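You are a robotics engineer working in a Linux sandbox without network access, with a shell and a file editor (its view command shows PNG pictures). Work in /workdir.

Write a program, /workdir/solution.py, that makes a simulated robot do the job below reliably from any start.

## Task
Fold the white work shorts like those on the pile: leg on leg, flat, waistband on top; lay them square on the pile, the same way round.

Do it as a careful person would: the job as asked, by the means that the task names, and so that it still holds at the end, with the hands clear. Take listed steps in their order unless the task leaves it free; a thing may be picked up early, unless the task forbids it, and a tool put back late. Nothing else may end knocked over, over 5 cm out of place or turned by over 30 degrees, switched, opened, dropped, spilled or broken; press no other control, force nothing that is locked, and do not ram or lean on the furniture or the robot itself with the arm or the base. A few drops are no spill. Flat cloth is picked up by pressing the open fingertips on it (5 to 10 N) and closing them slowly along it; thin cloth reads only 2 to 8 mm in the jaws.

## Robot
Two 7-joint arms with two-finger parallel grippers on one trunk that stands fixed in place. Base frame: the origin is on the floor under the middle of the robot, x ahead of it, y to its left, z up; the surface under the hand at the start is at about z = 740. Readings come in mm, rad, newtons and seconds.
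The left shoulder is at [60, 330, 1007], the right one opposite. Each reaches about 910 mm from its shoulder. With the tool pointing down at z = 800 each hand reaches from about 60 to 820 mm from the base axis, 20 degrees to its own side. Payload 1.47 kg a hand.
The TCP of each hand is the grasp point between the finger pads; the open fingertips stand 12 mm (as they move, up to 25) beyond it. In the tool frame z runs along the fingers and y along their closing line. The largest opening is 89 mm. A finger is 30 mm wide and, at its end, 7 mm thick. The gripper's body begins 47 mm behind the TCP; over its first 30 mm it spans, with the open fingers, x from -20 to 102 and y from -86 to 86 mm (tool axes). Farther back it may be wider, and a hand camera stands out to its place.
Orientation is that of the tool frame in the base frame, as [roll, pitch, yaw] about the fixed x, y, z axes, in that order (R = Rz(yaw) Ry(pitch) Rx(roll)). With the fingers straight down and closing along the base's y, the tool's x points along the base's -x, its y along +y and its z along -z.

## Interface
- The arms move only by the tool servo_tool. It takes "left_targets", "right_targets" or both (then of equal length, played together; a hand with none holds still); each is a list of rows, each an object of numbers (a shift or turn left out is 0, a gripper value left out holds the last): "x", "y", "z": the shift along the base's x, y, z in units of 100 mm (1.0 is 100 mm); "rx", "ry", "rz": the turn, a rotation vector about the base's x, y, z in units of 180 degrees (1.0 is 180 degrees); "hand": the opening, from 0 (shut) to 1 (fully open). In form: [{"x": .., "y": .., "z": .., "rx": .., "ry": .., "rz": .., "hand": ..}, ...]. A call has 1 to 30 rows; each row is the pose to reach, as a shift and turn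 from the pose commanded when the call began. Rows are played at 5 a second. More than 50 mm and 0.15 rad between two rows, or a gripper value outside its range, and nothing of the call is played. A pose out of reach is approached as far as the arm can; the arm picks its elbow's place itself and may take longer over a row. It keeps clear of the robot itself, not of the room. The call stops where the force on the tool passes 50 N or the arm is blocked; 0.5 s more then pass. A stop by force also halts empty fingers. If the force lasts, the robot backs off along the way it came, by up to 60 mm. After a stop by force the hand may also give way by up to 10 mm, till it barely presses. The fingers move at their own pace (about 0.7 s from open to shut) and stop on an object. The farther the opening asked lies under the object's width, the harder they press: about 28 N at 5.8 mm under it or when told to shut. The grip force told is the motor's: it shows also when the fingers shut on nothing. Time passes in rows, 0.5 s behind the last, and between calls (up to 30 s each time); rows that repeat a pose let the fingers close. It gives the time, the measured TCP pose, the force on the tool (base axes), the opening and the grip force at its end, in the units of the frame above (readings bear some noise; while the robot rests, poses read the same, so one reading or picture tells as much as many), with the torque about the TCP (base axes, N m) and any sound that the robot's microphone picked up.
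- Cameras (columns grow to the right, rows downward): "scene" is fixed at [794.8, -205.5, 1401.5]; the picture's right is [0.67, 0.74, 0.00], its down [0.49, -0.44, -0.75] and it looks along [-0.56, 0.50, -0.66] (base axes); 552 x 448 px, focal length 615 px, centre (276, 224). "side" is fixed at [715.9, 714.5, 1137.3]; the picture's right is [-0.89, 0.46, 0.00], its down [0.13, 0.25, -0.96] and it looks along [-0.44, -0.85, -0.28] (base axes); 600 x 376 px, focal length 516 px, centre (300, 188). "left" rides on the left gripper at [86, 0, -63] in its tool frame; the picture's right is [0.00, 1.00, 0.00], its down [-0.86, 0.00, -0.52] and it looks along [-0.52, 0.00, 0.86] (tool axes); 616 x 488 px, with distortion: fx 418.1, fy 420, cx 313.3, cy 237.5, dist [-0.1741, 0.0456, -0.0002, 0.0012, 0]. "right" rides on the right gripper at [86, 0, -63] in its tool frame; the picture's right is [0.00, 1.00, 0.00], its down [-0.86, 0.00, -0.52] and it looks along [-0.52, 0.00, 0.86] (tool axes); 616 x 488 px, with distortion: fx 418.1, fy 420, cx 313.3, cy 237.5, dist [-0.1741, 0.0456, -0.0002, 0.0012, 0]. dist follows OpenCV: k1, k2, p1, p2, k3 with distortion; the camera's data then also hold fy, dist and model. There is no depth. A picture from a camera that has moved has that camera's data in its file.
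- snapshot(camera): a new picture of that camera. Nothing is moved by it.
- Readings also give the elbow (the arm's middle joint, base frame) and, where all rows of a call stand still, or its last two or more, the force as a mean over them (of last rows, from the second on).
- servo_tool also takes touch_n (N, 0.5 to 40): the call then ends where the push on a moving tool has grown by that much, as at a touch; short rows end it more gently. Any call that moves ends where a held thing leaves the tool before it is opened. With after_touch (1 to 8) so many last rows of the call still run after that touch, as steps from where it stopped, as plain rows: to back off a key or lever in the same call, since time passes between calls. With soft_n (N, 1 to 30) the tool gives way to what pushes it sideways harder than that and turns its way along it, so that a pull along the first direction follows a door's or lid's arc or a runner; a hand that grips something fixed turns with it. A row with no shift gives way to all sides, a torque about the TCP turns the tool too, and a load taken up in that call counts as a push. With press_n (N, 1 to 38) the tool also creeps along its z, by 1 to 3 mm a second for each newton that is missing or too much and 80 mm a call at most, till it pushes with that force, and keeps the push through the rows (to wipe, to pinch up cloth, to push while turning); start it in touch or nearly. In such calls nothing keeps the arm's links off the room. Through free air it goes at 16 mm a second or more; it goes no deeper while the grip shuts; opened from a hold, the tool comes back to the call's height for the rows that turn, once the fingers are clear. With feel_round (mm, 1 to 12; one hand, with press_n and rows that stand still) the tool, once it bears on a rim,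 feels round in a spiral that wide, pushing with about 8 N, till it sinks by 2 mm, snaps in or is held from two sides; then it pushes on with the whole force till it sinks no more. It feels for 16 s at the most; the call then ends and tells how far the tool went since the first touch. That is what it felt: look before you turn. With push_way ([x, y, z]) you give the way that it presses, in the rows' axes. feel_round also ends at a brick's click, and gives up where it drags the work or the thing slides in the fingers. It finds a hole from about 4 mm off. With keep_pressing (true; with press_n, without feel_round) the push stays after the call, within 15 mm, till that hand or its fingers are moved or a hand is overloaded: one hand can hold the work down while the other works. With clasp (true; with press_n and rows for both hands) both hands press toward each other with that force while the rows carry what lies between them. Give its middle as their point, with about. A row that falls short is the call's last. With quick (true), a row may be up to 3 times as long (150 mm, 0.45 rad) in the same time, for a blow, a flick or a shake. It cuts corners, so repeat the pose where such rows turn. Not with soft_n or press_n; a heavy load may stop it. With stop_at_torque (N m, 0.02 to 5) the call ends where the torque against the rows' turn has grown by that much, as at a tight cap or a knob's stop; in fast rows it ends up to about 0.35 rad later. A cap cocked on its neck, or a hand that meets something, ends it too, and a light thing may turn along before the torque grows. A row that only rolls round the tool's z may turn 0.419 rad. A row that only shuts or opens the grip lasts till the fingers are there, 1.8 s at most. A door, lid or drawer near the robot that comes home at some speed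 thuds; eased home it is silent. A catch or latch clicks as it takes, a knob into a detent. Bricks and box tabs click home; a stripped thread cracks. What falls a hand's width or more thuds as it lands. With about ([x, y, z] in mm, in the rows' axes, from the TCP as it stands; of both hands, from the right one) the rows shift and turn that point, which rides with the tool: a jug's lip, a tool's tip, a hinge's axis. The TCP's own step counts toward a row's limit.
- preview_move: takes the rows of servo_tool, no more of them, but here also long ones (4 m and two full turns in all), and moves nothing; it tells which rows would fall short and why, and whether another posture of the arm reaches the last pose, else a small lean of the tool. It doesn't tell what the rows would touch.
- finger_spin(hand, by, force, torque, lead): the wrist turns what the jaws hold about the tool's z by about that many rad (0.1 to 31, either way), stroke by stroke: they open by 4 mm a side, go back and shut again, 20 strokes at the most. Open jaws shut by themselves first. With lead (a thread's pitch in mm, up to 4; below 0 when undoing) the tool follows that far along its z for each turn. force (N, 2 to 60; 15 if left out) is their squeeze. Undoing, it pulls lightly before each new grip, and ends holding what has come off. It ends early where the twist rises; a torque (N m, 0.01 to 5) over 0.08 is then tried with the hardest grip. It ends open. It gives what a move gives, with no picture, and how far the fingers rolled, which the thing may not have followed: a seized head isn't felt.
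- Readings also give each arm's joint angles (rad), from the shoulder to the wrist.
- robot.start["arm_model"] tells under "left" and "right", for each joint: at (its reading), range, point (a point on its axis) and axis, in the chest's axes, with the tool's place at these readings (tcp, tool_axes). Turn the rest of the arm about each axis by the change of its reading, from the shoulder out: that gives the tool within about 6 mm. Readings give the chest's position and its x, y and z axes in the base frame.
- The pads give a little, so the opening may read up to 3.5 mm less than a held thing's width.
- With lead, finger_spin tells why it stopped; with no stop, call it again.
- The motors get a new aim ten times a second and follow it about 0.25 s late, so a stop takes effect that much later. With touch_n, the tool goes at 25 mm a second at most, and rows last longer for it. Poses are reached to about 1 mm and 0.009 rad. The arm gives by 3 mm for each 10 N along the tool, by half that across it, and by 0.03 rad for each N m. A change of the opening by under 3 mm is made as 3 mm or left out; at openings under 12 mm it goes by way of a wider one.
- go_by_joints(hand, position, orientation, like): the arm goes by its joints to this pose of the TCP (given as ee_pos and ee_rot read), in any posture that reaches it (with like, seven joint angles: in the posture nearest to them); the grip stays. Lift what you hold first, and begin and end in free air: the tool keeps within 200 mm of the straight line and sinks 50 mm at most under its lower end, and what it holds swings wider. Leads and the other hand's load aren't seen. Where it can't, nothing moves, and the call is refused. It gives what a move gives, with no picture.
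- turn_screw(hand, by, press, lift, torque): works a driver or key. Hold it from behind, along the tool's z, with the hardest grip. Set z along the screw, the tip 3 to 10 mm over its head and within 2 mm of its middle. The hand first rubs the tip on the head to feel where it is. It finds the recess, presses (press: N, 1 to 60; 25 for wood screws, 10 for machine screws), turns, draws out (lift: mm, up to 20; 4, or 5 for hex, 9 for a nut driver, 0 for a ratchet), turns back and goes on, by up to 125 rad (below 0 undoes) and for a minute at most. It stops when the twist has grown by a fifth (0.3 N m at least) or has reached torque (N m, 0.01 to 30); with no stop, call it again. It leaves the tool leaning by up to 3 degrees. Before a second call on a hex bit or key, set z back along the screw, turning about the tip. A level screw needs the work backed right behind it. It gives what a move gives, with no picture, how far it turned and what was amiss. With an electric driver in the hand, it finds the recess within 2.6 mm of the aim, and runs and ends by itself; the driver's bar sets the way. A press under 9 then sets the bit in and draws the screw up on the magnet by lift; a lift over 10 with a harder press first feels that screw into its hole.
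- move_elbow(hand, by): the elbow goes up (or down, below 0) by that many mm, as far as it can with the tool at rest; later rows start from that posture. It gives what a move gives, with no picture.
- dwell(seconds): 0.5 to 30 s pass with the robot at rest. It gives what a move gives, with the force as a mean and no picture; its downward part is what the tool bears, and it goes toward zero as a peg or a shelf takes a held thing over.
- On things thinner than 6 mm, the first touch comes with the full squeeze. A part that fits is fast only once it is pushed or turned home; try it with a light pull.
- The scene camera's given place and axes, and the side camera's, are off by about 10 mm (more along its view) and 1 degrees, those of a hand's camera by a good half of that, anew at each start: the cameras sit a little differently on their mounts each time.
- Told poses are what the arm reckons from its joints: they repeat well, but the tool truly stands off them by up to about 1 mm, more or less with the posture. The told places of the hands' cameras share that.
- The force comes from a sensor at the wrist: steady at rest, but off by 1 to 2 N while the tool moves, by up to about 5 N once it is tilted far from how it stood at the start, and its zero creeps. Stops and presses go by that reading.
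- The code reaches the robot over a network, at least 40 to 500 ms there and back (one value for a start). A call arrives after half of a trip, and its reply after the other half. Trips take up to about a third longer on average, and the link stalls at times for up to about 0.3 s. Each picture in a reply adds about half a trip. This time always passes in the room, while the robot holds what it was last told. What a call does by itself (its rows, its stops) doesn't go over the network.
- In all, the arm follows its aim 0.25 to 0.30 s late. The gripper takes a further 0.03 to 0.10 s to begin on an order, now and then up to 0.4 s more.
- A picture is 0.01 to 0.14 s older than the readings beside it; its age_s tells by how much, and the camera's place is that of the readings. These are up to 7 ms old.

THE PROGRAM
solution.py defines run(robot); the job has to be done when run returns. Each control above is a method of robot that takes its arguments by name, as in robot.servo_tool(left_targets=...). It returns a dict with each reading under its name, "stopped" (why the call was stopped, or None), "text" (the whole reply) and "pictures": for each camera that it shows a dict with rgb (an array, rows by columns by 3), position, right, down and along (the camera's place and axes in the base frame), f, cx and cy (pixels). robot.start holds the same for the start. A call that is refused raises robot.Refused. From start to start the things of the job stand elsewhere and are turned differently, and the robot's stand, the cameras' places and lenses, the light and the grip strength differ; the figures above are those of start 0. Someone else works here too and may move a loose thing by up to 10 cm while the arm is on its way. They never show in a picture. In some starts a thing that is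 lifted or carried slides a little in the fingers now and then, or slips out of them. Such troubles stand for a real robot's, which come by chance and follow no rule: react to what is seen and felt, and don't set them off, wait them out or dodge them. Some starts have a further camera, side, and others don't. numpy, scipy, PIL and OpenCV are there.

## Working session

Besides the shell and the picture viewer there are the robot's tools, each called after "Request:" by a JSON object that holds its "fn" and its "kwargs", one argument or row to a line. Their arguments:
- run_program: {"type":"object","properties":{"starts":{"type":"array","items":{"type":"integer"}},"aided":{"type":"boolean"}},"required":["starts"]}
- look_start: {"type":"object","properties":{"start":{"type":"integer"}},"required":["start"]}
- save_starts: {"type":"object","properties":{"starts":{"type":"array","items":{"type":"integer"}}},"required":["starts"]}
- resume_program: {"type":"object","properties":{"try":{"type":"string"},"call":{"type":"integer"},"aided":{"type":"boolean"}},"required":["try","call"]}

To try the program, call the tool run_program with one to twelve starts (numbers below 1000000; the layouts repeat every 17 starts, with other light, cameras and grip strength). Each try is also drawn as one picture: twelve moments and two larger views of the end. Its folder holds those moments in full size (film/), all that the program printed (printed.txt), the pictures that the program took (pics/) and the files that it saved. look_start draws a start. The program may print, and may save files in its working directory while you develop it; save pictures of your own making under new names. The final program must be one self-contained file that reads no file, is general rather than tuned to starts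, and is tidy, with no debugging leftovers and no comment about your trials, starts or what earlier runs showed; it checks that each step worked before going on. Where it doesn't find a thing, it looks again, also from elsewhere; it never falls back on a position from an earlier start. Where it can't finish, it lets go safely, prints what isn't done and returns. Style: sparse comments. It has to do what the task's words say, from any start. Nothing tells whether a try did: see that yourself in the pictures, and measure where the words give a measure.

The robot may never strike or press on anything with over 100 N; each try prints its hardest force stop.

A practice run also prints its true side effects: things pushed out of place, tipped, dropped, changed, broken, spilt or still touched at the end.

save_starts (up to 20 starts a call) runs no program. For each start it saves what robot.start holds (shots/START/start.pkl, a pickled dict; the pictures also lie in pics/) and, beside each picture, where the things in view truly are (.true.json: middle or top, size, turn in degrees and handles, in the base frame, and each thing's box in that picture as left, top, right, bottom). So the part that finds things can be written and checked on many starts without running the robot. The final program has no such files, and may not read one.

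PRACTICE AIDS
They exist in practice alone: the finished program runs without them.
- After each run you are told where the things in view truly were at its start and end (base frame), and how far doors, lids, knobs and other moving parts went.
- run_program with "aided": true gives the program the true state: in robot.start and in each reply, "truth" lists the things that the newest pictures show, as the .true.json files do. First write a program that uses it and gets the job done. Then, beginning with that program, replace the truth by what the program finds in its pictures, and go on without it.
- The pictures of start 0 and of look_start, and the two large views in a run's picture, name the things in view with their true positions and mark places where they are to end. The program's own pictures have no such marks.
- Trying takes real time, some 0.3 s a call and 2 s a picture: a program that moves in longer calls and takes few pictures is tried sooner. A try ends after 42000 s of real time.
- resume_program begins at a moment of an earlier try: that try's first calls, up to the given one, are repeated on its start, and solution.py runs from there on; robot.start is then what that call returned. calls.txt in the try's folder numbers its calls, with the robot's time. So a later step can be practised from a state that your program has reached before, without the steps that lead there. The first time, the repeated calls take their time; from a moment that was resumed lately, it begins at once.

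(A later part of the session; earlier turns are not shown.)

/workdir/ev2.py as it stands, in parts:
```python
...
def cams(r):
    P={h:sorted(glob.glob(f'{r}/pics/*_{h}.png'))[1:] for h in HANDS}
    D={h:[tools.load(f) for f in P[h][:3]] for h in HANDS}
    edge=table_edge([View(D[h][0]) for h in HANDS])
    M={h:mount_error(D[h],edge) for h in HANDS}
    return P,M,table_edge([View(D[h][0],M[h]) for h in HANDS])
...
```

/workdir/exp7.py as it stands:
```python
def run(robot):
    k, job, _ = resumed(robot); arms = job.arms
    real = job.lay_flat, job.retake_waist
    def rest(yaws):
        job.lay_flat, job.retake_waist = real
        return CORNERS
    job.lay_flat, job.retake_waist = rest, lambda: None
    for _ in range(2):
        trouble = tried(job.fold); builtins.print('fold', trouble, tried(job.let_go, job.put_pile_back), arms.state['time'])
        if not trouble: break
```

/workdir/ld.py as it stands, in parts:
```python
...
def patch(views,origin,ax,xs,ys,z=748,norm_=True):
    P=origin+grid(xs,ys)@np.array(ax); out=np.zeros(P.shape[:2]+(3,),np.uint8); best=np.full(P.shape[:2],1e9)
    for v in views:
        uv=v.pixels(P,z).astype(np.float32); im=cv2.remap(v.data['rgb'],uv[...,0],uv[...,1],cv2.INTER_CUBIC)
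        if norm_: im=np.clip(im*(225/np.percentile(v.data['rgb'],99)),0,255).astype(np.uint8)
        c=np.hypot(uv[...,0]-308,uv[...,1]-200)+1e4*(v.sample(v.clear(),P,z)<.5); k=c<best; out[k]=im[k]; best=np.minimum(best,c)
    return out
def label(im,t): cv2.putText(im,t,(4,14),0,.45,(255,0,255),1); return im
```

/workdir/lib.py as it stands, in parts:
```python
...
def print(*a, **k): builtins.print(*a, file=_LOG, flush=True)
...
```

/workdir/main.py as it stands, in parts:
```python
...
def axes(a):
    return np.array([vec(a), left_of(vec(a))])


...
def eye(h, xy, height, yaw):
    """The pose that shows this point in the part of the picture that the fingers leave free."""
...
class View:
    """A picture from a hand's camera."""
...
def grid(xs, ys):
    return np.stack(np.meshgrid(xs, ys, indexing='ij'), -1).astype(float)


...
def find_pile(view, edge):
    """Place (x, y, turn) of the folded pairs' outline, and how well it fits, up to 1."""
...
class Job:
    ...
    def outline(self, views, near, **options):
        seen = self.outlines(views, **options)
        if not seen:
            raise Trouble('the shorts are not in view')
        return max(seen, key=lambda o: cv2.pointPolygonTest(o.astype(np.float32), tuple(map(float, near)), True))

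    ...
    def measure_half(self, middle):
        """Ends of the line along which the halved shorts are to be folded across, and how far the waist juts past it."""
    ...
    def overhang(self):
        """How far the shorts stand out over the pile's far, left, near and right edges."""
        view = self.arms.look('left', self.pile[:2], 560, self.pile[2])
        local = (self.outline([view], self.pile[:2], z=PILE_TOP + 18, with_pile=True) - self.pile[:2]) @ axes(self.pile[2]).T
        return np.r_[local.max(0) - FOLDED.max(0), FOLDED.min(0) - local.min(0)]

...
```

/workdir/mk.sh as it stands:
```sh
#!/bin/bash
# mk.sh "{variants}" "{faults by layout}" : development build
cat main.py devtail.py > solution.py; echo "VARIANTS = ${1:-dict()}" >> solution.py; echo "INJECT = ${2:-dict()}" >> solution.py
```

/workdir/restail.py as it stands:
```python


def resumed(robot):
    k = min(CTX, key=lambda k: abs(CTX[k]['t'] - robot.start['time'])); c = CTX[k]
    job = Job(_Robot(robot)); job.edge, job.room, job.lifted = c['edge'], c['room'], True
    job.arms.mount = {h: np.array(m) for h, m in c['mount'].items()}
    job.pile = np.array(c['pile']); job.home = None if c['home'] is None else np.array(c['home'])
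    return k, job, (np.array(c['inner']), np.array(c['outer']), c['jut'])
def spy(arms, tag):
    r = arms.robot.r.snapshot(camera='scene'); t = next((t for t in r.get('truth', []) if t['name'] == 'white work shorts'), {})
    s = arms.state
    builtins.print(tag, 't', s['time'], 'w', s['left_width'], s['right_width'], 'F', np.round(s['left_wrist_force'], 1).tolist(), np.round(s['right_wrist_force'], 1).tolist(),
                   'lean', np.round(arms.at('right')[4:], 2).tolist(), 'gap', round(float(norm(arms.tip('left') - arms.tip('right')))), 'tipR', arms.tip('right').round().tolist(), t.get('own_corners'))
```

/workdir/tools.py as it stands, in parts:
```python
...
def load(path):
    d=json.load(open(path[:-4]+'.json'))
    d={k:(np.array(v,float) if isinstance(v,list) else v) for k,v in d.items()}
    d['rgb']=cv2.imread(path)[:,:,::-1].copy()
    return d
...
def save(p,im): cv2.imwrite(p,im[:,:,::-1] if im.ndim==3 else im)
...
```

```bash
cd /workdir; grep "^= \|!" runs/029_start217/log.txt | cut -c1-380; ls runs/029_start217/pics | grep png; python3 - <<'EOF'
import glob,cv2,numpy as np
f=sorted(glob.glob('runs/029_start217/pics/*.png'))
ims=[cv2.imread(x) for x in (f[-6],f[-4],f[-3],f[-1])]
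cv2.imwrite('pics/s1.png',np.vstack([np.hstack(ims[:2]),np.hstack(ims[2:])]))
EOF
```

```text
= measure_flat {waist: {left: [849.83, 85.01], right: [866.37, -295.24]}, frame: [[1.0, 0.04], [-0.04, 1.0]], top: [858.1, -105.11], hem: {left: [389.8, 141.58], right: [400.85, -409.65]}, lack: {left: 2.05, right: -5.02}, flap: {left: None, right: None}}
= spread {waist: {left: [849.83, 85.01], right: [866.37, -295.24]}, frame: [[1.0, 0.04], [-0.04, 1.0]], top: [858.1, -105.11], hem: {left: [389.8, 141.58], right: [400.85, -409.65]}, lack: {left: 2.05, right: -5.02}, flap: {left: None, right: None}}
= take None
= flip None
= take None
= flip None
= fold_leg_on_leg [629.41, -255.19]
= measure_half [[607.88, -120.55], [609.57, -398.19], 1.41]
= find_pile [[610.72, 335.21, -0.1], 0.96]
= locate_pile None
= bring_pile_near None
= lay_on_pile None
= pat_down None
= overhang [14.89, 2.15, 2.85, 8.74]
= fold None
= let_go None
= put_pile_back None
083_right.png
086_right.png
090_right.png
103_right.png
106_right.png
119_right.png
123_right.png
127_left.png
186_left.png
```

View /workdir/pics/s1.png

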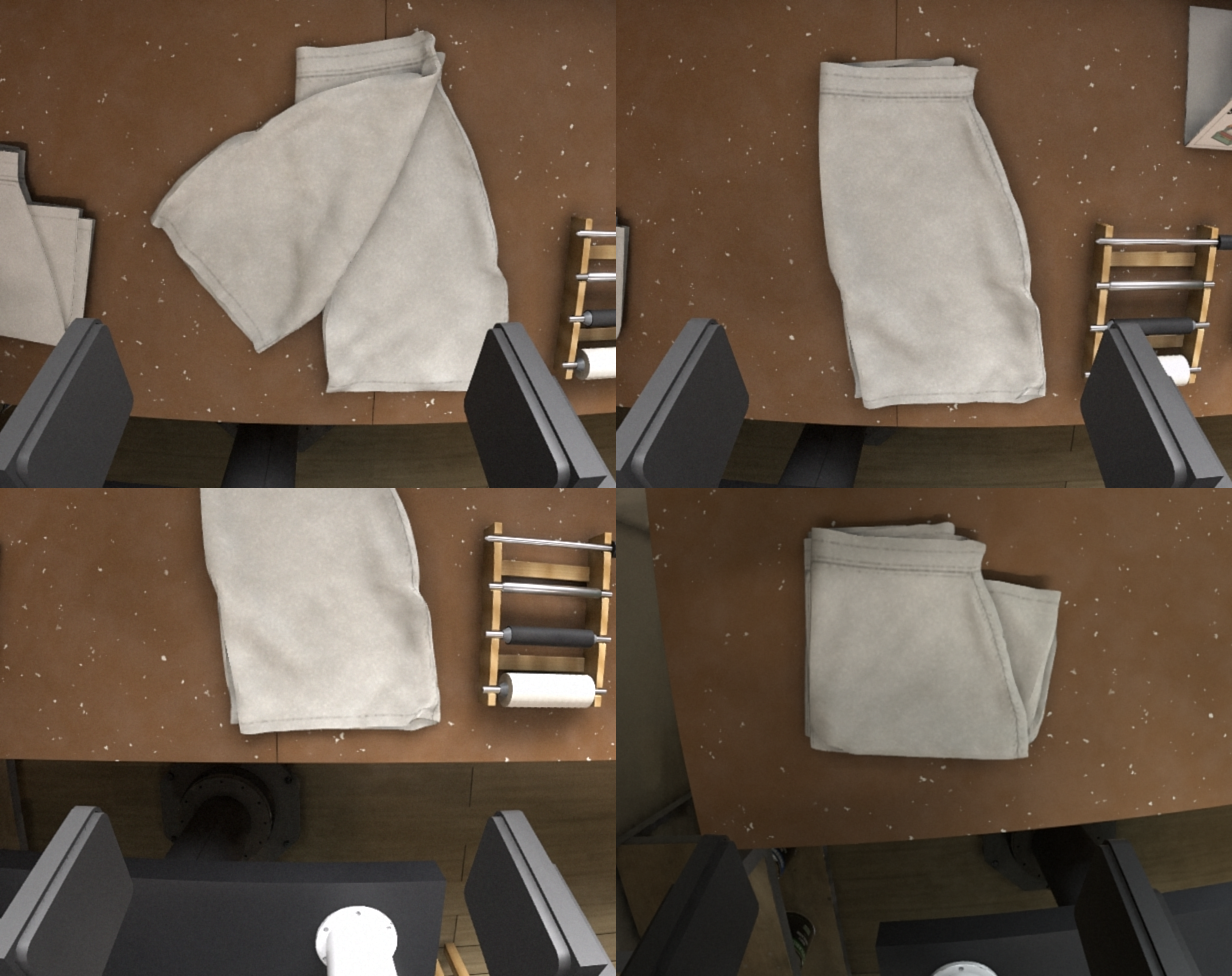

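```bash
cd /workdir; cp main.py solution.py; ls runs/025_start216; cat ev3.py; cat ld.py | head -40; grep -n "9 \* far\|\* far" main_01[0-7].py | grep "flip" 
```

```text
calls.txt
film
film.png
pics
printed.txt
solution.py
import sys, glob, numpy as np, cv2, tools
from main import *
from ld import patch, label
sys.argv=sys.argv[:2]
from ev2 import cams, TRUE
ims=[]
for r in sorted(glob.glob(f'runs/{sys.argv[1]}_start*')):
    k=int(r.split('start')[-1]); P,M,edge=cams(r)
    if 'Not done' in open(r+'/printed.txt').read(): continue
    V=[View(tools.load(f),M['left']) for f in P['left'][-5:]]
    # overhang look: the last one taken from 560 mm up
    i=max(n for n,v in enumerate(V) if abs(v.data['position'][2]-1300)<12)
    place,fit=find_pile(V[i-1],edge); A=axes(place[2]); t=TRUE[k%17]
    off=(np.array(t[:2])-place[:2])@A.T
    c=place[:2]+np.array([1.5,1.])@A
    j=Job.__new__(Job); j.edge=edge
    loc=(j.outline([V[i]],c,z=790,with_pile=True)-c)@A.T
    over=np.r_[loc.max(0)-(139,158.5),(-139,-158.5)-loc.min(0)].round().astype(int).tolist()
    print(k,k%17,'look',i-5,'fit %.2f'%fit,'true start - found',off.round(1),'%.1f deg'%(t[2]-np.degrees(place[2])),'over',over,'size',np.ptp(loc,axis=0).round())
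    if i<4:
      for v,z in ((V[i-1],772),(V[i],790)):
        S=210; im=patch([v],c,A,np.arange(S-20,-S+20,-1.),np.arange(S,-S,-1.),z)
        px=lambda b,a:(int(S-b),int(S-20-a))
        for m,col in ((0,(0,255,0)),(15,(255,255,0)),(-25,(0,200,255))): cv2.rectangle(im,px(158.5+m,139+m),px(-158.5-m,-139-m),col,1)
        ims.append(label(im,f'{k}({k%17}) {over if z>780 else "bare pile"}'))
tools.save('pics/s1.png',tools.grid(ims,4,ims[0].shape[1],ims[0].shape[0]))
import re, ast, json, numpy as np, cv2, stage, tools
from main import *
class Run:
    def __init__(s,r):
        s.r=r; s.k=int(r.split('start')[-1]); s.log=open(r+'/log.txt').read(); s.T=stage.tagged(r)
        m=[np.array(ast.literal_eval(x)) for x in re.findall(r'= mount_error (.*)',s.log)]
        s.mount=dict(zip(HANDS,m)); s.job=j=Job.__new__(Job)
        j.edge=float(re.findall(r'= table_edge (.*)',s.log)[1]); j.pile=np.array(ast.literal_eval(re.findall(r'= find_pile (.*)',s.log)[2])[0])
        s.var=' '.join(re.findall(r'variant (.*)',s.log))
    def views(s,tags):
        out=[]
        for t,f,l in s.T:
            if t in tags.split('|'):
                v=View(tools.load(f),s.mount['left' if 'left' in f else 'right']); v.file=f; v.truth=ast.literal_eval(l[l.index('{'):]); v.tag=t; out.append(v)
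        return out
def runs(n): return [Run(r) for r in stage.runs_of(n)]
def patch(views,origin,ax,xs,ys,z=748,norm_=True):
    P=origin+grid(xs,ys)@np.array(ax); out=np.zeros(P.shape[:2]+(3,),np.uint8); best=np.full(P.shape[:2],1e9)
    for v in views:
        uv=v.pixels(P,z).astype(np.float32); im=cv2.remap(v.data['rgb'],uv[...,0],uv[...,1],cv2.INTER_CUBIC)
        if norm_: im=np.clip(im*(225/np.percentile(v.data['rgb'],99)),0,255).astype(np.uint8)
        c=np.hypot(uv[...,0]-308,uv[...,1]-200)+1e4*(v.sample(v.clear(),P,z)<.5); k=c<best; out[k]=im[k]; best=np.minimum(best,c)
    return out
def label(im,t): cv2.putText(im,t,(4,14),0,.45,(255,0,255),1); return im
main_010.py:642:        self.flip(h, waist['right'] + 18 * left + 5 * far, 130)
main_010.py:647:        self.flip(h, hem + 18 * far + 9 * left, 165, -np.pi / 4)
main_011.py:670:        self.flip(h, waist['right'] + 32 * left + 9 * far, 130)
main_011.py:675:        self.flip(h, hem + 18 * far + 9 * left, 165, -np.pi / 4)
main_012.py:702:        self.flip(h, waist['right'] + 32 * left + 9 * far, 130)
main_012.py:708:        self.flip(h, hem + 18 * far + 9 * left, 165, -np.pi / 4)
main_013.py:728:        self.flip(h, waist['right'] + 32 * left + 9 * far, 130)
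main_013.py:733:        self.flip(h, hem + 18 * far + 9 * left, 165, -np.pi / 4)
main_014.py:757:        self.flip(h, waist['right'] + 32 * left + 9 * far, 130)
main_014.py:762:        self.flip(h, hem + 18 * far + 9 * left, 165, -np.pi / 4)
main_015.py:757:        self.flip(h, waist['right'] + 32 * left + 9 * far, 130)
main_015.py:762:        self.flip(h, hem + 18 * far + 9 * left, 165, -np.pi / 4)
main_016.py:759:        self.flip(h, waist['right'] + 32 * left + 9 * far, 130)
main_016.py:764:        self.flip(h, hem + 18 * far + 9 * left, 165, -np.pi / 4)
main_017.py:759:        self.flip(h, waist['right'] + 32 * left + 9 * far, 130)
main_017.py:764:        self.flip(h, hem + 18 * far + 9 * left, 165, -np.pi / 4)
```

```bash
cd /workdir; cat > /tmp/half.py <<'EOF'
import sys, glob, numpy as np, cv2
sys.path.insert(0,'/workdir')
import tools
from main import *
from ld import patch, label
run_=sys.argv[1]; sys.argv=sys.argv[:2]
from ev2 import cams
ims=[]
for r in sorted(glob.glob(f'runs/{run_}_start*')):
    k=int(r.split('start')[-1])
    if 'Not done' in open(r+'/printed.txt').read(): continue
    P,M,edge=cams(r)
    F=sorted(glob.glob(r+'/pics/*_left.png')+glob.glob(r+'/pics/*_right.png'))
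    V=[(f,View(tools.load(f),M['left' if 'left' in f else 'right'])) for f in F[8:]]
    # last pair of overview pictures
    pairs=[i for i in range(len(V)-1) if abs(V[i][1].data['position'][2]-1300)<12 and abs(V[i+1][1].data['position'][2]-1300)<12 and 200<V[i][1].data['position'][0]-V[i+1][1].data['position'][0]<260]
    i=pairs[-1]; vs=[V[i][1],V[i+1][1]]
    j=Job.__new__(Job); j.edge=edge
    c=(vs[0].data['position'][:2]+vs[1].data['position'][:2])/2
    o=j.outline(vs,c,with_pile=True); top=o[np.argmax(o@(1,1.2))]
    im=patch(vs[:1],top,np.eye(2),np.arange(35,-95,-.5),np.arange(15,-235,-.5),752)
    ims.append(label(im,f'{k}({k%17}) halved'))
    W=[v for f,v in V if 'left' in f][-5:]; n=max(n for n,v in enumerate(W) if abs(v.data['position'][2]-1300)<12)
    place,fit=find_pile(W[n-1],edge); A=axes(place[2])
    ims.append(label(patch([W[n]],place[:2],A,np.arange(180,50,-.5),np.arange(175,-75,-.5),790),'on pile'))
tools.save('pics/s1.png',tools.grid(ims,4,ims[0].shape[1],ims[0].shape[0]))
EOF
python3 /tmp/half.py 025
```

```text
(no output)
```

View /workdir/pics/s1.png

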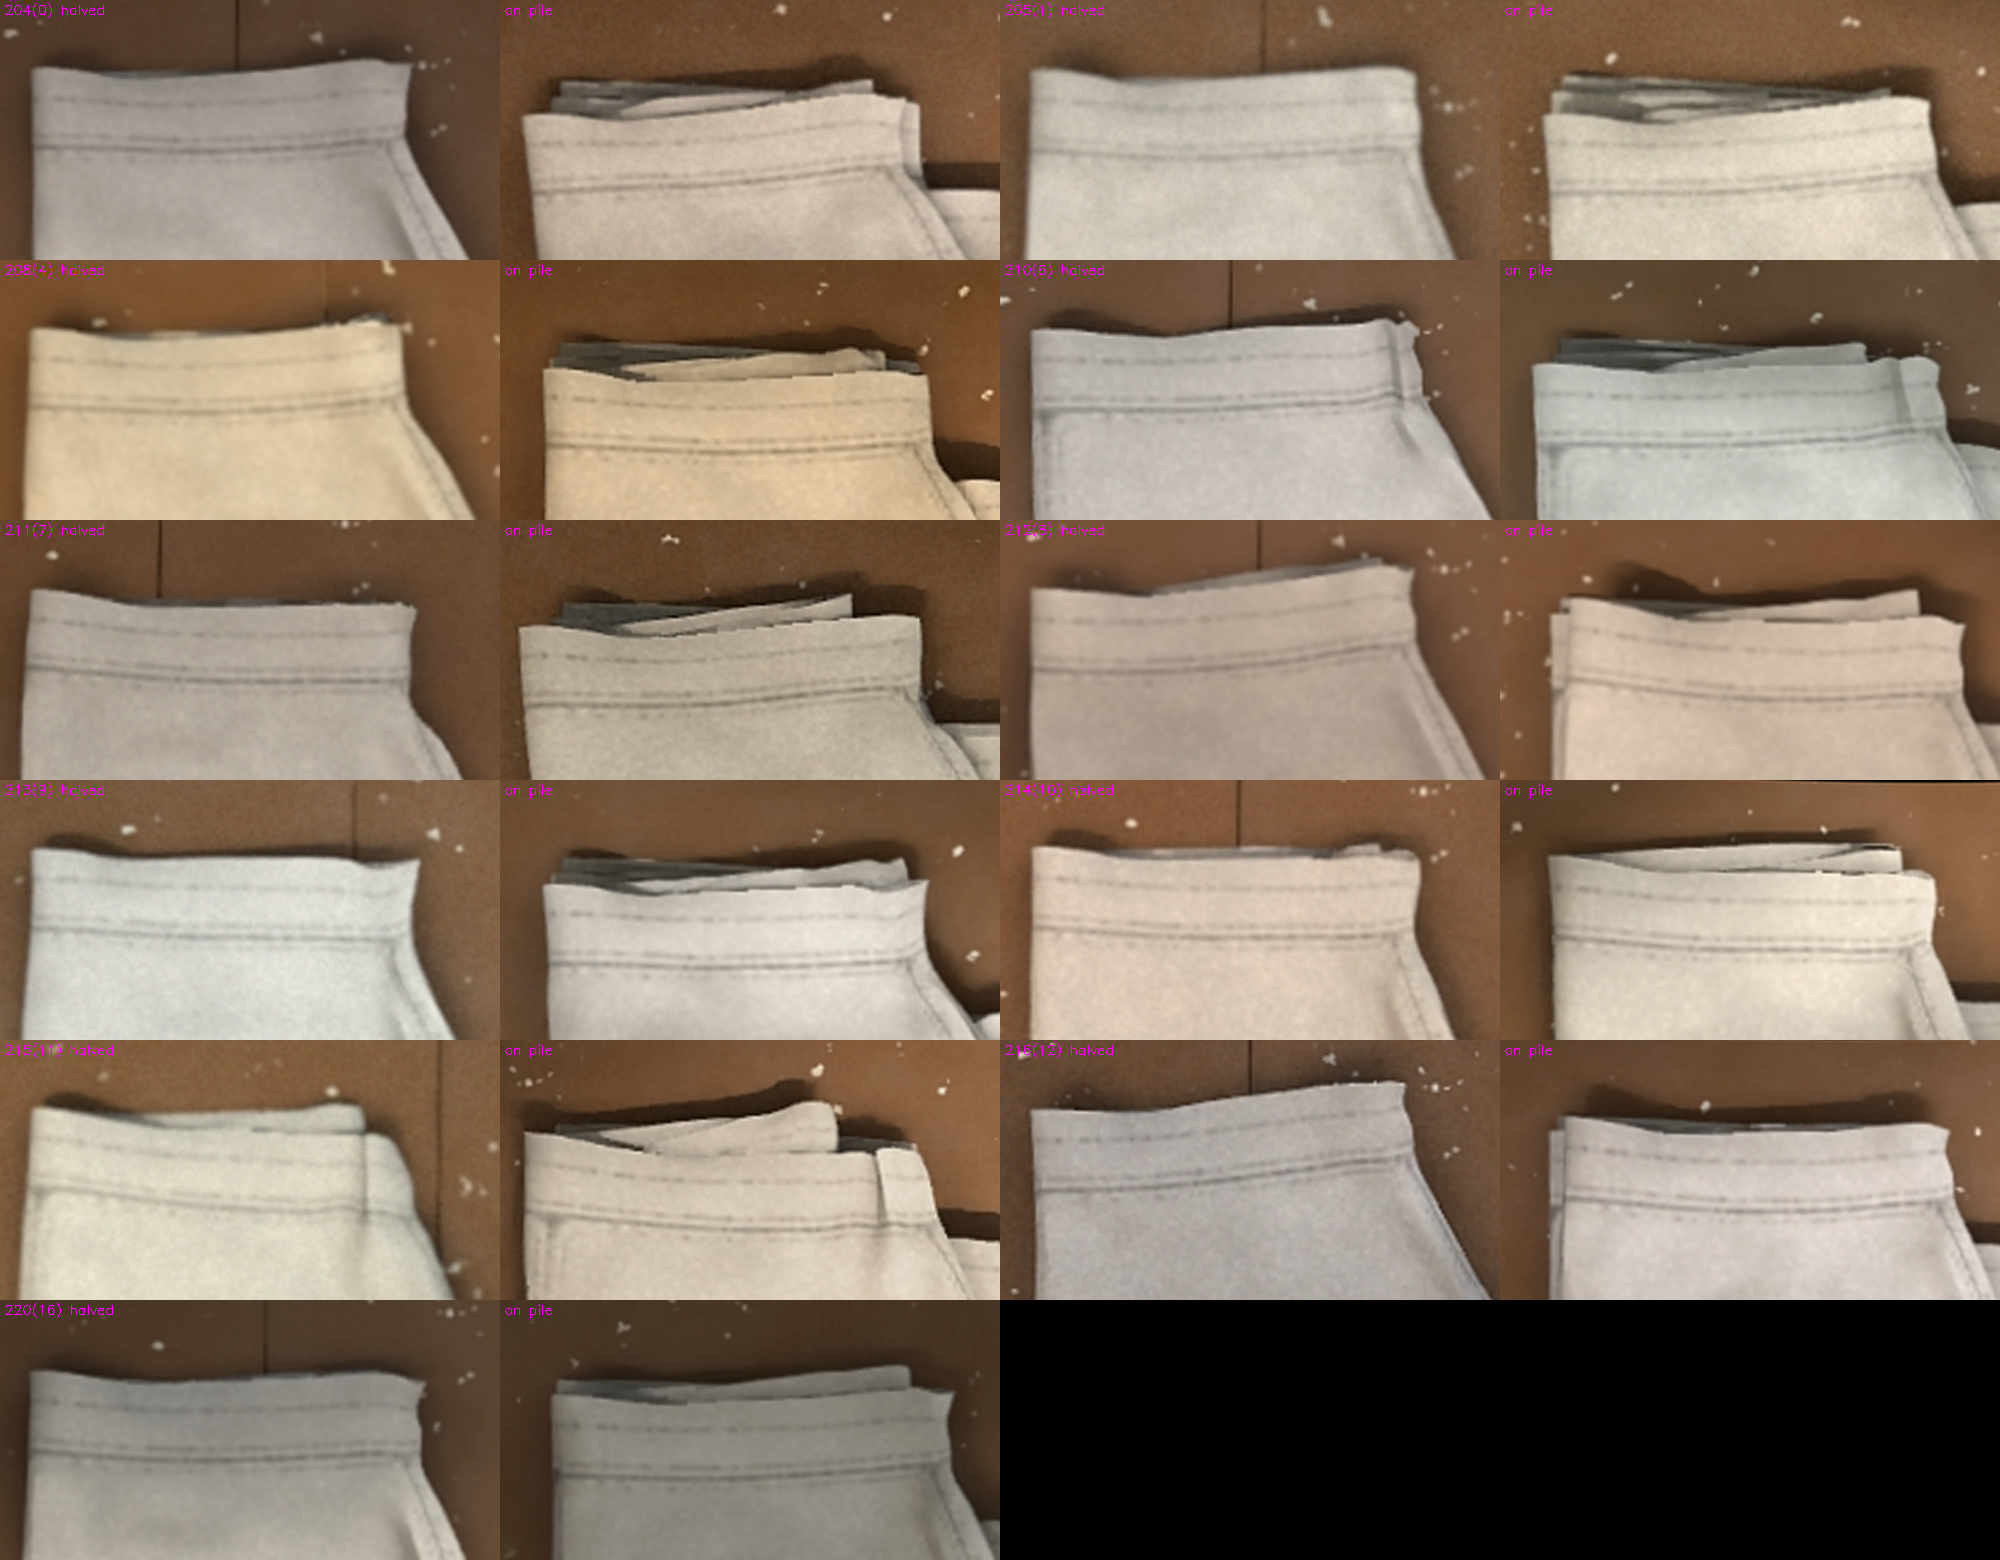

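```bash
cd /workdir; ls runs/025_start215/pics | grep png | tr '\n' ' '; cat > /tmp/st.py <<'EOF'
import sys, glob, numpy as np, cv2
sys.path.insert(0,'/workdir')
import tools
from main import *
from ld import patch, label
rs=sys.argv[1:]; sys.argv=sys.argv[:2]
from ev2 import cams
ims=[]
for r in rs:
    r='runs/'+r
    P,M,edge=cams(r)
    F=sorted(glob.glob(r+'/pics/*_left.png')+glob.glob(r+'/pics/*_right.png'))
    V=[(f,View(tools.load(f),M['left' if 'left' in f else 'right'])) for f in F[8:]]
    pairs=[i for i in range(len(V)-1) if abs(V[i][1].data['position'][2]-1300)<12 and abs(V[i+1][1].data['position'][2]-1300)<12 and 200<V[i][1].data['position'][0]-V[i+1][1].data['position'][0]<260]
    j=Job.__new__(Job); j.edge=edge; c=None
    for i in pairs[-3:]:
        vs=[V[i][1],V[i+1][1]]
        if c is None:
            m=(vs[0].data['position'][:2]+vs[1].data['position'][:2])/2
            o=j.outline(vs,m,with_pile=True); c=o[np.argmax(o@(1,-1))]; print(r,edge,c)
        im=patch(vs,c,np.eye(2),np.arange(60,-520,-1),np.arange(480,-160,-1),748)
        cv2.line(im,(0,60),(640,60),(0,255,0)); cv2.line(im,(480,0),(480,600),(0,255,0))
        ims.append(label(im,r[5:]+' '+V[i][0][-13:]))
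tools.save('pics/s1.png',tools.grid(ims,3,ims[0].shape[1],ims[0].shape[0]))
EOF
python3 /tmp/st.py 025_start215 025_start211 025_start216
```

```text
000_left.png 000_right.png 000_scene.png 000_side.png 009_left.png 010_right.png 015_left.png 016_right.png 021_left.png 022_right.png 027_left.png 031_left.png 035_left.png 038_left.png 042_left.png 057_right.png 077_right.png 081_right.png 094_right.png 098_right.png 111_right.png 115_right.png 128_right.png 131_right.png 136_left.png 181_left.png runs/025_start215 294.0 [ 797.23603083 -339.69948013]
runs/025_start211 246.0 [ 742.88663853 -227.15113521]
runs/025_start216 194.0 [ 735.45708135 -137.11932173]
```

View /workdir/pics/s1.png

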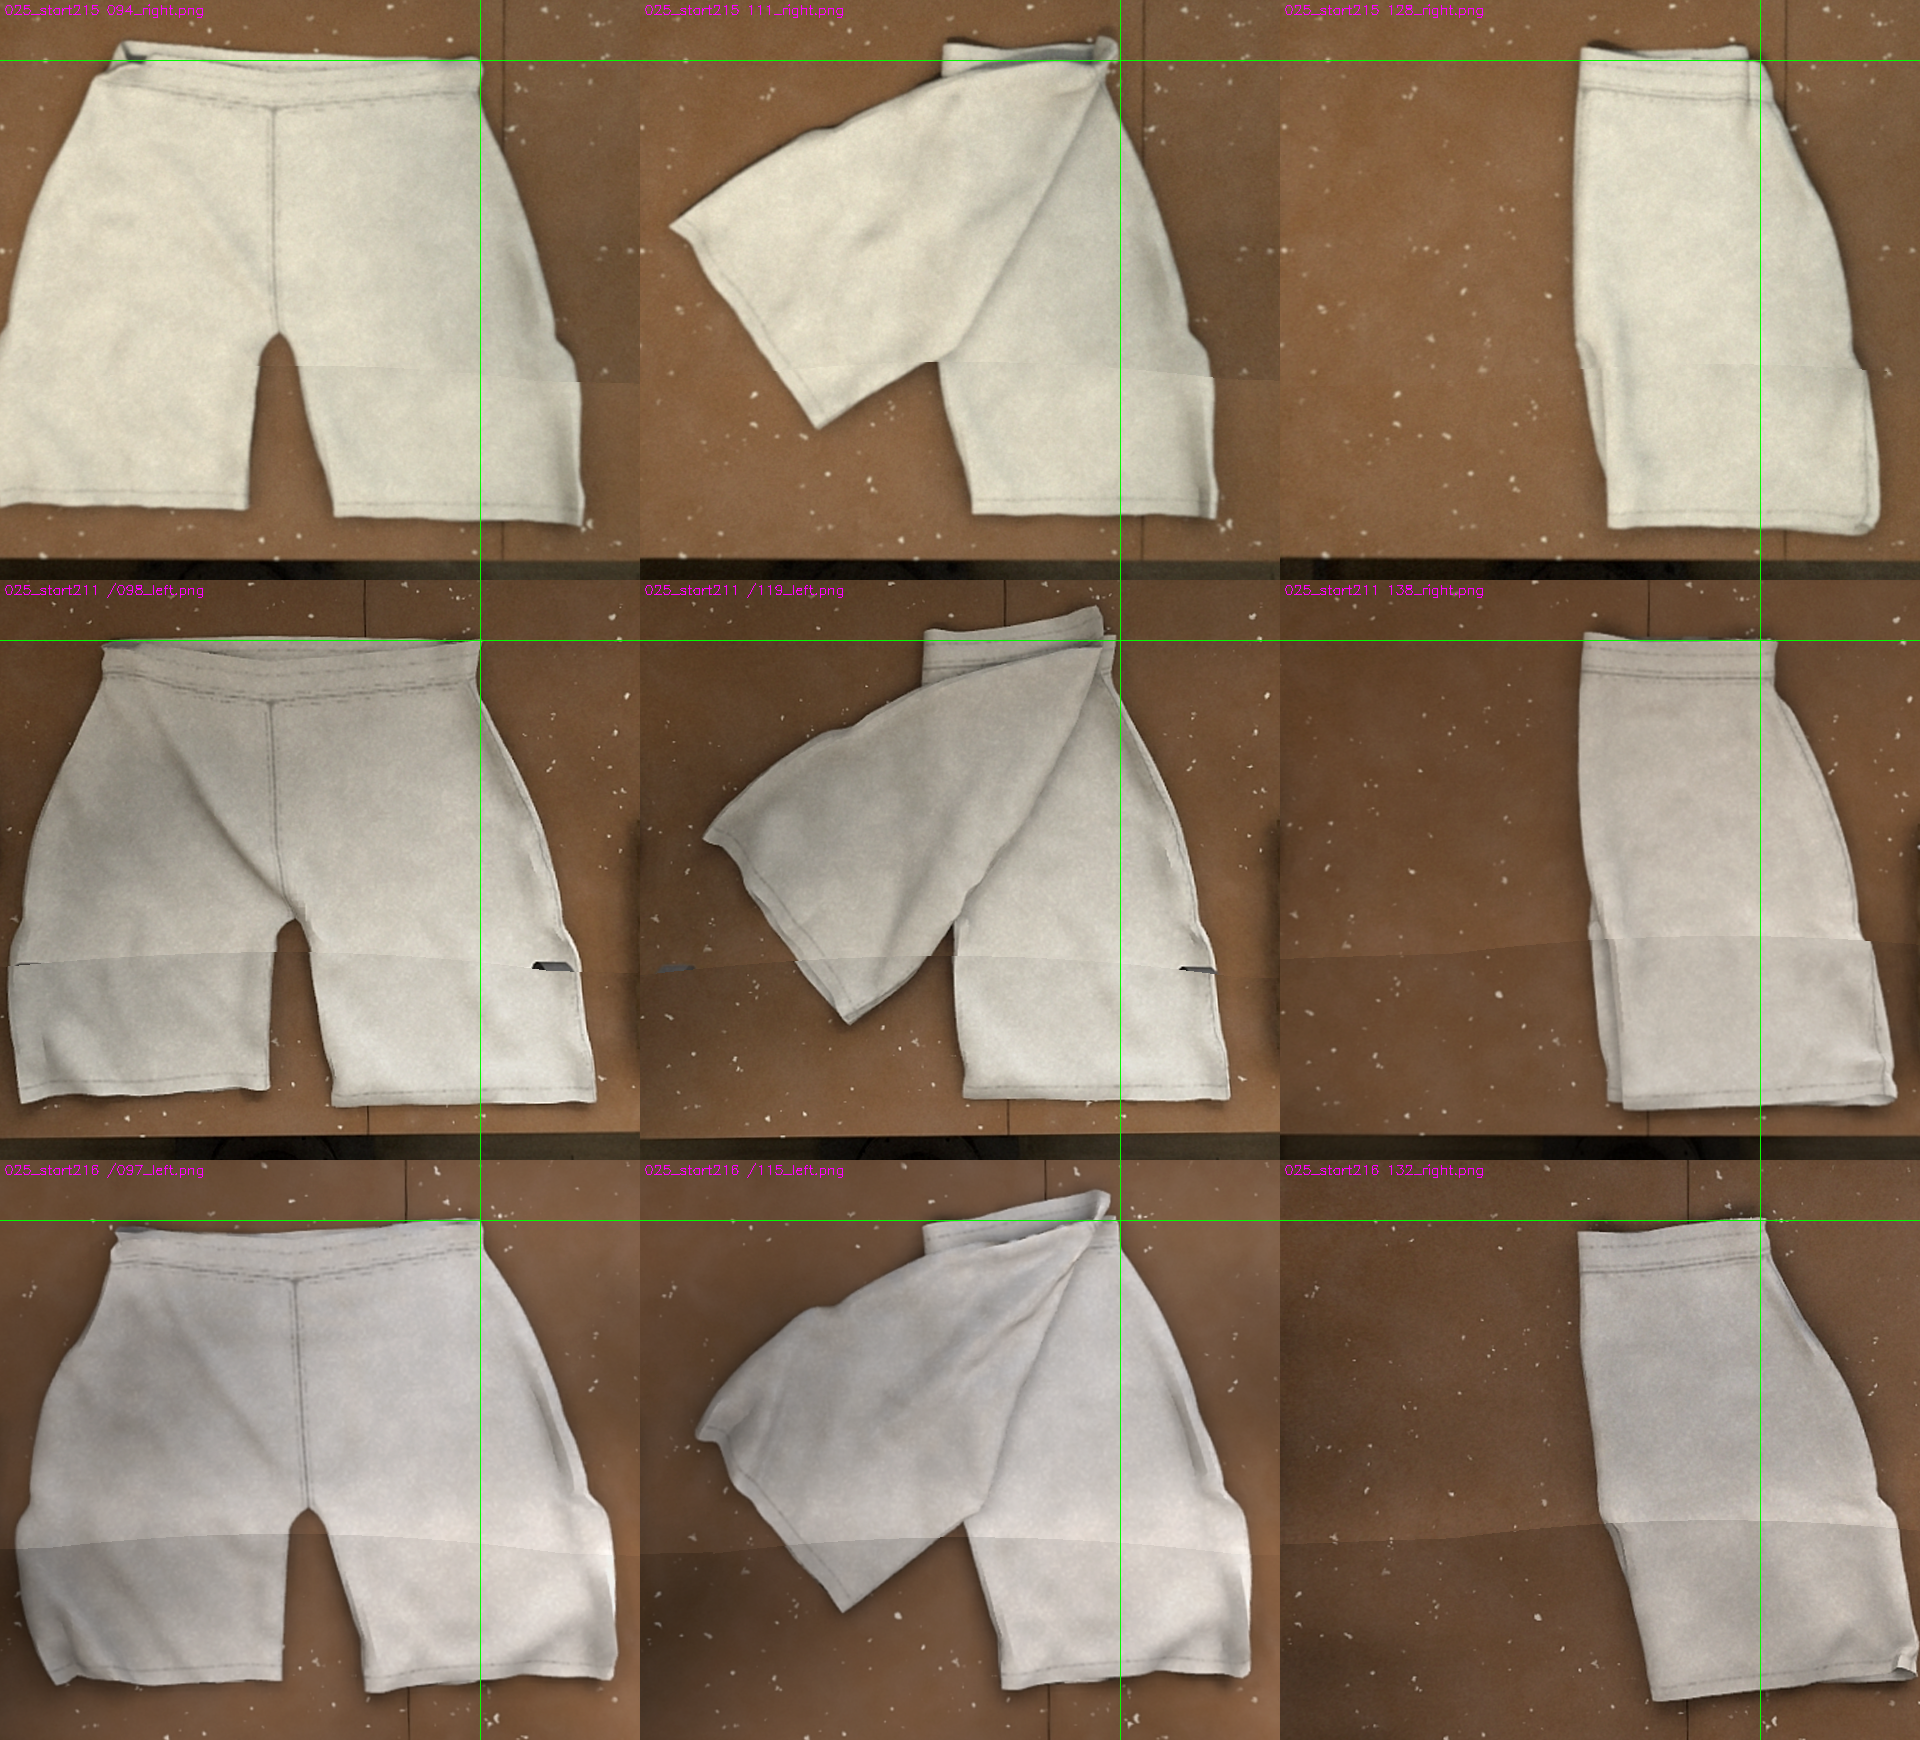

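```bash
cd /workdir; cp main.py main_029.py; ./mk.sh; sed -i 's/hem + 18 \* far + 9 \* left/hem + 28 * far + 9 * left/' solution.py; cat ctx217.txt restail.py exp7.py >> solution.py; echo "CORNERS = {'left': np.array([851., 83]), 'right': np.array([867., -295])}" >> solution.py; grep -n "28 \* far" solution.py; grep "^snap" runs/029_start217/log.txt | cut -c1-190; cat ctx.py
```

```text
804:        self.flip(h, hem + 28 * far + 9 * left, 165, -np.pi / 4)
snap measure_flat ('right',) {'own_corners': [[390.0, 134.0, 756.0], [400.0, -401.0, 751.0], [862.0, -280.0, 764.0], [855.0, 74.0, 744.0]], 'neck': [861.0, -122.0, 741.0], 'lies_open': 0.92,
snap measure_flat ('right',) {'own_corners': [[390.0, 134.0, 756.0], [400.0, -401.0, 751.0], [862.0, -280.0, 764.0], [855.0, 74.0, 744.0]], 'neck': [861.0, -122.0, 741.0], 'lies_open': 0.92,
snap fold_leg_on_leg ('right',) {'own_corners': [[648.0, 94.0, 758.0], [406.0, -399.0, 750.0], [869.0, -278.0, 752.0], [891.0, -248.0, 762.0]], 'neck': [870.0, -117.0, 741.0], 'lies_open': 0
snap fold_leg_on_leg ('right',) {'own_corners': [[648.0, 94.0, 758.0], [406.0, -399.0, 750.0], [869.0, -278.0, 752.0], [891.0, -248.0, 762.0]], 'neck': [870.0, -117.0, 741.0], 'lies_open': 0
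snap measure_half ('right',) {'own_corners': [[408.0, -420.0, 750.0], [405.0, -407.0, 745.0], [867.0, -277.0, 756.0], [855.0, -298.0, 768.0]], 'neck': [862.0, -119.0, 753.0], 'lies_open': 0.
snap measure_half ('right',) {'own_corners': [[408.0, -420.0, 750.0], [405.0, -407.0, 745.0], [867.0, -277.0, 756.0], [855.0, -298.0, 768.0]], 'neck': [862.0, -119.0, 753.0], 'lies_open': 0.
snap locate_pile ('left',) {'own_corners': [[408.0, -420.0, 750.0], [405.0, -407.0, 745.0], [867.0, -277.0, 756.0], [855.0, -298.0, 768.0]], 'neck': [862.0, -119.0, 753.0], 'lies_open': 0.49
snap overhang ('left',) {'own_corners': [[639.0, 189.0, 774.0], [665.0, 179.0, 780.0], [759.0, 299.0, 779.0], [734.0, 277.0, 791.0]], 'neck': [768.0, 461.0, 790.0], 'lies_open': 0.31, 'top_z
import sys,glob,re
names=sys.argv[1:]; sys.argv=sys.argv[:1]
from ld import *
from ev2 import cams, TRUE
out={}
for nm in names:
    r='runs/'+nm; k=int(r.split('start')[-1]); P,M,edge=cams(r)
    F=sorted(P['left'][3:]+P['right'][3:],key=lambda f:int(f.split('/')[-1].split('_')[0]))
    V=[View(tools.load(f),M['left' if 'left' in f else 'right']) for f in F]
    snaps=[l.split() for l in open(r+'/calls.txt') if 'snapshot' in l][6:]
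    z=[v.data['position'][2] for v in V]
    j=Job.__new__(Job); j.edge=edge; home=find_pile(V[0],edge)[0]; j.pile=home
    W=[View(tools.load(f),M['right']) for f in P['right'][:3]]
    things=[o for o in j.outlines(W[::2],100) if o[:,1].mean()<-150 and edge<o[:,0].mean()<edge+540]
    room=max([o[:,1].max()+30 for o in things]+[-620])
    for i in range(6,len(V)-1):
        if abs(z[i]-1260)<8 and abs(z[i-1]-1300)<8 and abs(z[i-2]-1300)<8 and V[i].data['position'][1]>250 and V[i-1].data['position'][1]<60:
            n=i+1
            while abs(z[n]-1260)<8: n+=1
            j.overview=lambda m:V[i-2:i]
            half=j.measure_half((V[i-2].data['position'][:2]+V[i-1].data['position'][:2])/2+(10,0))
            pile=find_pile(V[n-1],edge)[0]
            print(nm,'resume at',snaps[n-1],file=sys.stderr)
            out[k]=dict(t=float(snaps[n-1][1]),edge=float(edge),room=float(room),mount={h:M[h].tolist() for h in M},pile=pile.tolist(),home=find_pile(V[i],edge)[0].tolist() if n>i+1 else None,inner=half[0].tolist(),outer=half[1].tolist(),jut=float(half[2]))
            break
print('CTX =',out)
```

Request:
{"fn": "resume_program", "kwargs": {
  "try": "025_start217",
  "call": 64,
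  "aided": true
}}

```text
start 217: the program ran to its end; ended at 244 s after 79 calls; force stops 0; side effects: none; picture: runs/030_start217/film.png
truly, at the start (base frame, mm): white work shorts middle [589.0, -6.0, 773.0], its own corners (two of the hem, then the upper outer ends) [[540.0, -3.0, 741.0], [562.0, -118.0, 741.0], [672.0, -117.0, 745.0], [677.0, 34.0, 743.0]], the middle of its top edge [621.0, -79.0, 741.0], 19% lying open; folded white work shorts middle [614.0, 336.0, 764.0], turned -95.0 degrees; folded white work shorts middle [606.0, 342.0, 748.0], turned -98.0 degrees
truly, at the end (base frame, mm): white work shorts middle [601.0, 355.0, 782.0], its own corners (two of the hem, then the upper outer ends) [[631.0, 190.0, 776.0], [676.0, 194.0, 785.0], [747.0, 326.0, 784.0], [740.0, 306.0, 793.0]], the middle of its top edge [753.0, 486.0, 782.0], 31% lying open; ribbed paste roller middle [450.0, -570.0, 772.0], turned -90.0 degrees; press roller middle [520.0, -570.0, 772.0], turned -90.0 degrees; roller rest middle [545.0, -570.0, 758.0], turned -90.0 degrees; guide rod middle [580.0, -570.0, 772.0], turned -90.0 degrees
fold None None 244.0
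```

```bash
cd /workdir; grep "^snap\|^= measure_half\|^= overh" runs/030_start217/log.txt | cut -c1-190; python3 - <<'EOF'
import glob,cv2,numpy as np
f=sorted(glob.glob('runs/030_start217/pics/*.png'))
ims=[cv2.imread(x) for x in (f[-6],f[-4],f[-3],f[-1])]
cv2.imwrite('pics/s1.png',np.vstack([np.hstack(ims[:2]),np.hstack(ims[2:])]))
EOF
```

```text
snap measure_flat ('right',) {'own_corners': [[390.0, 134.0, 756.0], [400.0, -401.0, 751.0], [862.0, -280.0, 764.0], [855.0, 74.0, 744.0]], 'neck': [861.0, -122.0, 741.0], 'lies_open': 0.92,
snap measure_flat ('right',) {'own_corners': [[390.0, 134.0, 756.0], [400.0, -401.0, 751.0], [862.0, -280.0, 764.0], [855.0, 74.0, 744.0]], 'neck': [861.0, -122.0, 741.0], 'lies_open': 0.92,
snap fold_leg_on_leg ('right',) {'own_corners': [[650.0, 95.0, 758.0], [404.0, -399.0, 750.0], [867.0, -279.0, 752.0], [890.0, -249.0, 759.0]], 'neck': [869.0, -119.0, 741.0], 'lies_open': 0
snap fold_leg_on_leg ('right',) {'own_corners': [[650.0, 95.0, 758.0], [404.0, -399.0, 750.0], [867.0, -279.0, 752.0], [890.0, -249.0, 759.0]], 'neck': [869.0, -119.0, 741.0], 'lies_open': 0
snap measure_half ('right',) {'own_corners': [[419.0, -421.0, 752.0], [405.0, -404.0, 746.0], [867.0, -280.0, 753.0], [864.0, -286.0, 772.0]], 'neck': [867.0, -119.0, 747.0], 'lies_open': 0.
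snap measure_half ('right',) {'own_corners': [[419.0, -421.0, 752.0], [405.0, -404.0, 746.0], [867.0, -280.0, 753.0], [864.0, -286.0, 772.0]], 'neck': [867.0, -119.0, 747.0], 'lies_open': 0.
= measure_half [[614.8, -117.56], [609.54, -396.81], 6.37]
snap locate_pile ('left',) {'own_corners': [[419.0, -421.0, 752.0], [405.0, -404.0, 746.0], [867.0, -280.0, 753.0], [864.0, -286.0, 772.0]], 'neck': [867.0, -119.0, 747.0], 'lies_open': 0.49
snap overhang ('left',) {'own_corners': [[631.0, 190.0, 776.0], [676.0, 194.0, 785.0], [747.0, 326.0, 784.0], [740.0, 306.0, 793.0]], 'neck': [753.0, 486.0, 782.0], 'lies_open': 0.31, 'top_z
= overhang [5.97, 9.34, 3.27, 8.31]
```

View /workdir/pics/s1.png

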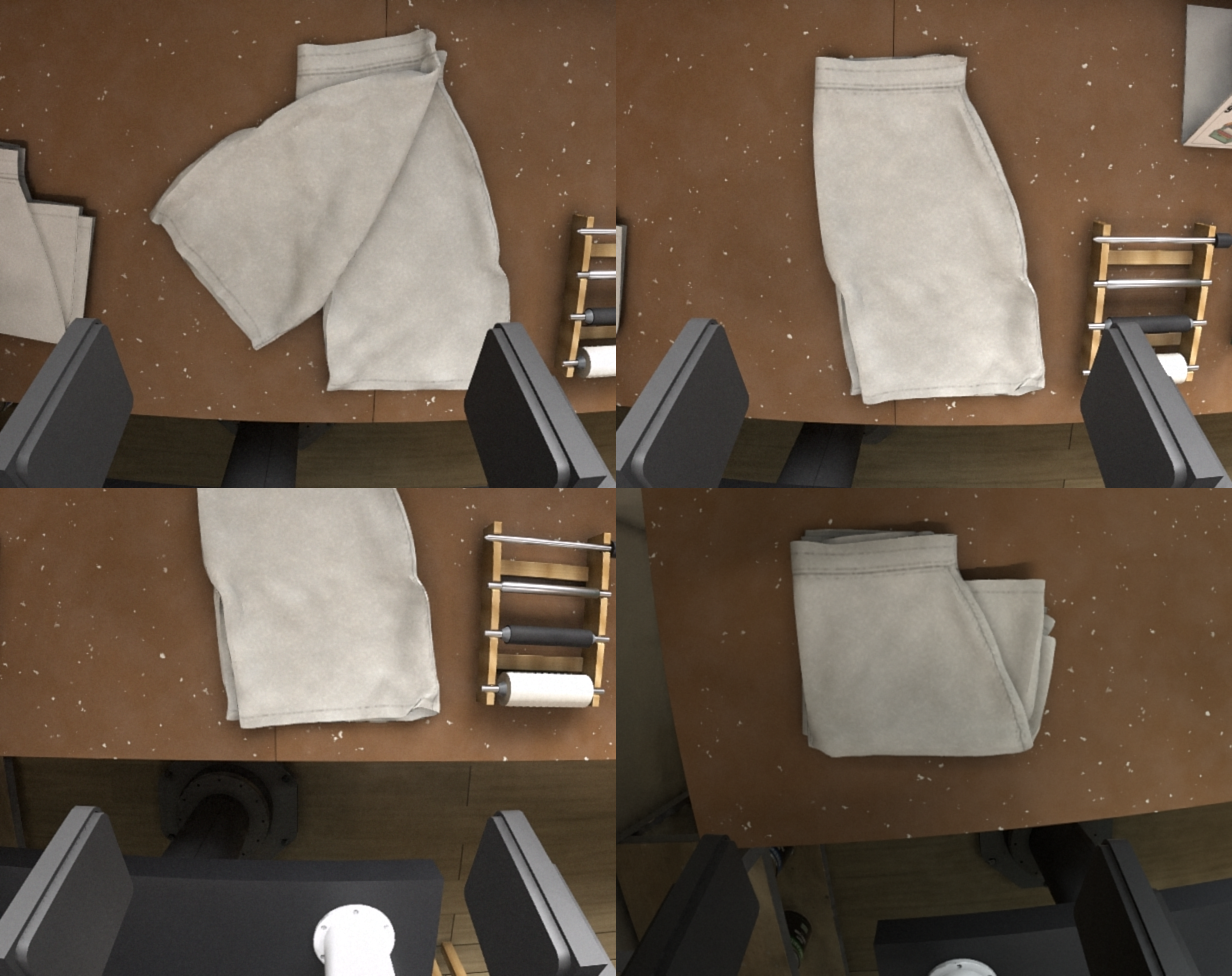

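```bash
cd /workdir; cat > /tmp/offs.py <<'EOF'
import glob,re,ast,numpy as np,sys
rows=[]
for f in sorted(glob.glob('runs/0*/log.txt')):
    t=open(f).read()
    if int(f[5:8])<11: continue
    o=re.findall(r"snap overhang.*?'own_corners': (\[\[.*?\]\])",t); h=re.findall(r"snap measure_half.*?'own_corners': (\[\[.*?\]\])",t)
    p=re.findall(r"= find_pile \[\[(.*?)\]",t)
    if not o or not h or not p: continue
    a=ast.literal_eval('['+p[-1]+']')[2]; A=np.array([[np.cos(a),np.sin(a)],[-np.sin(a),np.cos(a)]])
    o=np.array(ast.literal_eval(o[-1])); h=np.array(ast.literal_eval(h[-1]))
    def d(c,i,A):
        u,l=(i,i+1) if h[i,2]>h[i+1,2] else (i+1,i)
        return (c[u,:2]-c[l,:2])@A.T
    r=np.r_[d(h,0,np.eye(2)),d(h,2,np.eye(2)),d(o,0,A),d(o,2,A)]; rows.append(r)
    print(f[5:-8],r.round().astype(int))
print('upper-lower: half hem, half waist, pile hem, pile waist'); print(np.median(rows,0).round(), np.std(rows,0).round())
EOF
python3 /tmp/offs.py
```

```text
011_start23 [  5  13 -11  12 -50  24 -20   9]
011_start24 [-12 -10 -14 -28 -17   0 -18 -39]
011_start29 [ 17 -19  21  -9 -46  27  20   5]
011_start31 [  4 -23 -10   2 -49  -5 -21 -12]
011_start37 [ -3  -9  -7   4 -38  22 -17   5]
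011_start39 [ 14 -26  -7   4 -26  -6  -7   7]
011_start50 [ -3  -3  -7   0  -9  14 -14  -3]
012_start35 [  4   8 -19 -15 -18  23 -16 -25]
012_start41 [  2   8 -12  -8 -13  14 -18 -15]
012_start42 [ 15 -14   0   0 -48 -14  -8 -18]
012_start49 [  5   0  -8  -3 -36  21 -13   0]
012_start54 [ -1  19 -15 -21 -37   6 -20 -26]
012_start62 [  1  -6  -6 -29 -40  -1  -7 -42]
012_start71 [-19  -2 -16 -17  -8  -6 -25 -37]
012_start79 [ -7  -7 -17 -30 -13  11 -21 -39]
014_start10 [ 15 -11  -5 -12 -14  21 -10 -18]
014_start13 [ 14 -49   6  22 -61  11   2  21]
014_start29 [ 15 -10  -9 -10 -31   0 -23 -11]
014_start3 [  3 -12  -5  -9 -31   2 -14  -7]
014_start31 [  9  16 -10 -29 -14  20 -12 -40]
014_start36 [  4 -19   5  -3 -44 -39   4  -5]
014_start38 [ 20  -7   4   6 -44 -14   3  12]
014_start49 [  2 -10  -7 -22 -17   8  -7 -16]
014_start5 [ -4   6   1 -25 -27  -9   1 -27]
014_start7 [  2 -33 -12 -24 -25 -33 -14 -30]
014_start8 [ -2 -15 -10   6 -16   4 -10  12]
028_start217 [  9 -21  -7 -21 -31  12 -13 -24]
029_start217 [  3 -13 -12 -21 -27   7 -23 -24]
030_start217 [ 14 -17  -3  -6 -44  -8  -5 -21]
upper-lower: half hem, half waist, pile hem, pile waist
[  4. -10.  -7.  -9. -31.   6. -13. -16.] [ 9. 14.  8. 14. 14. 16. 10. 18.]
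```

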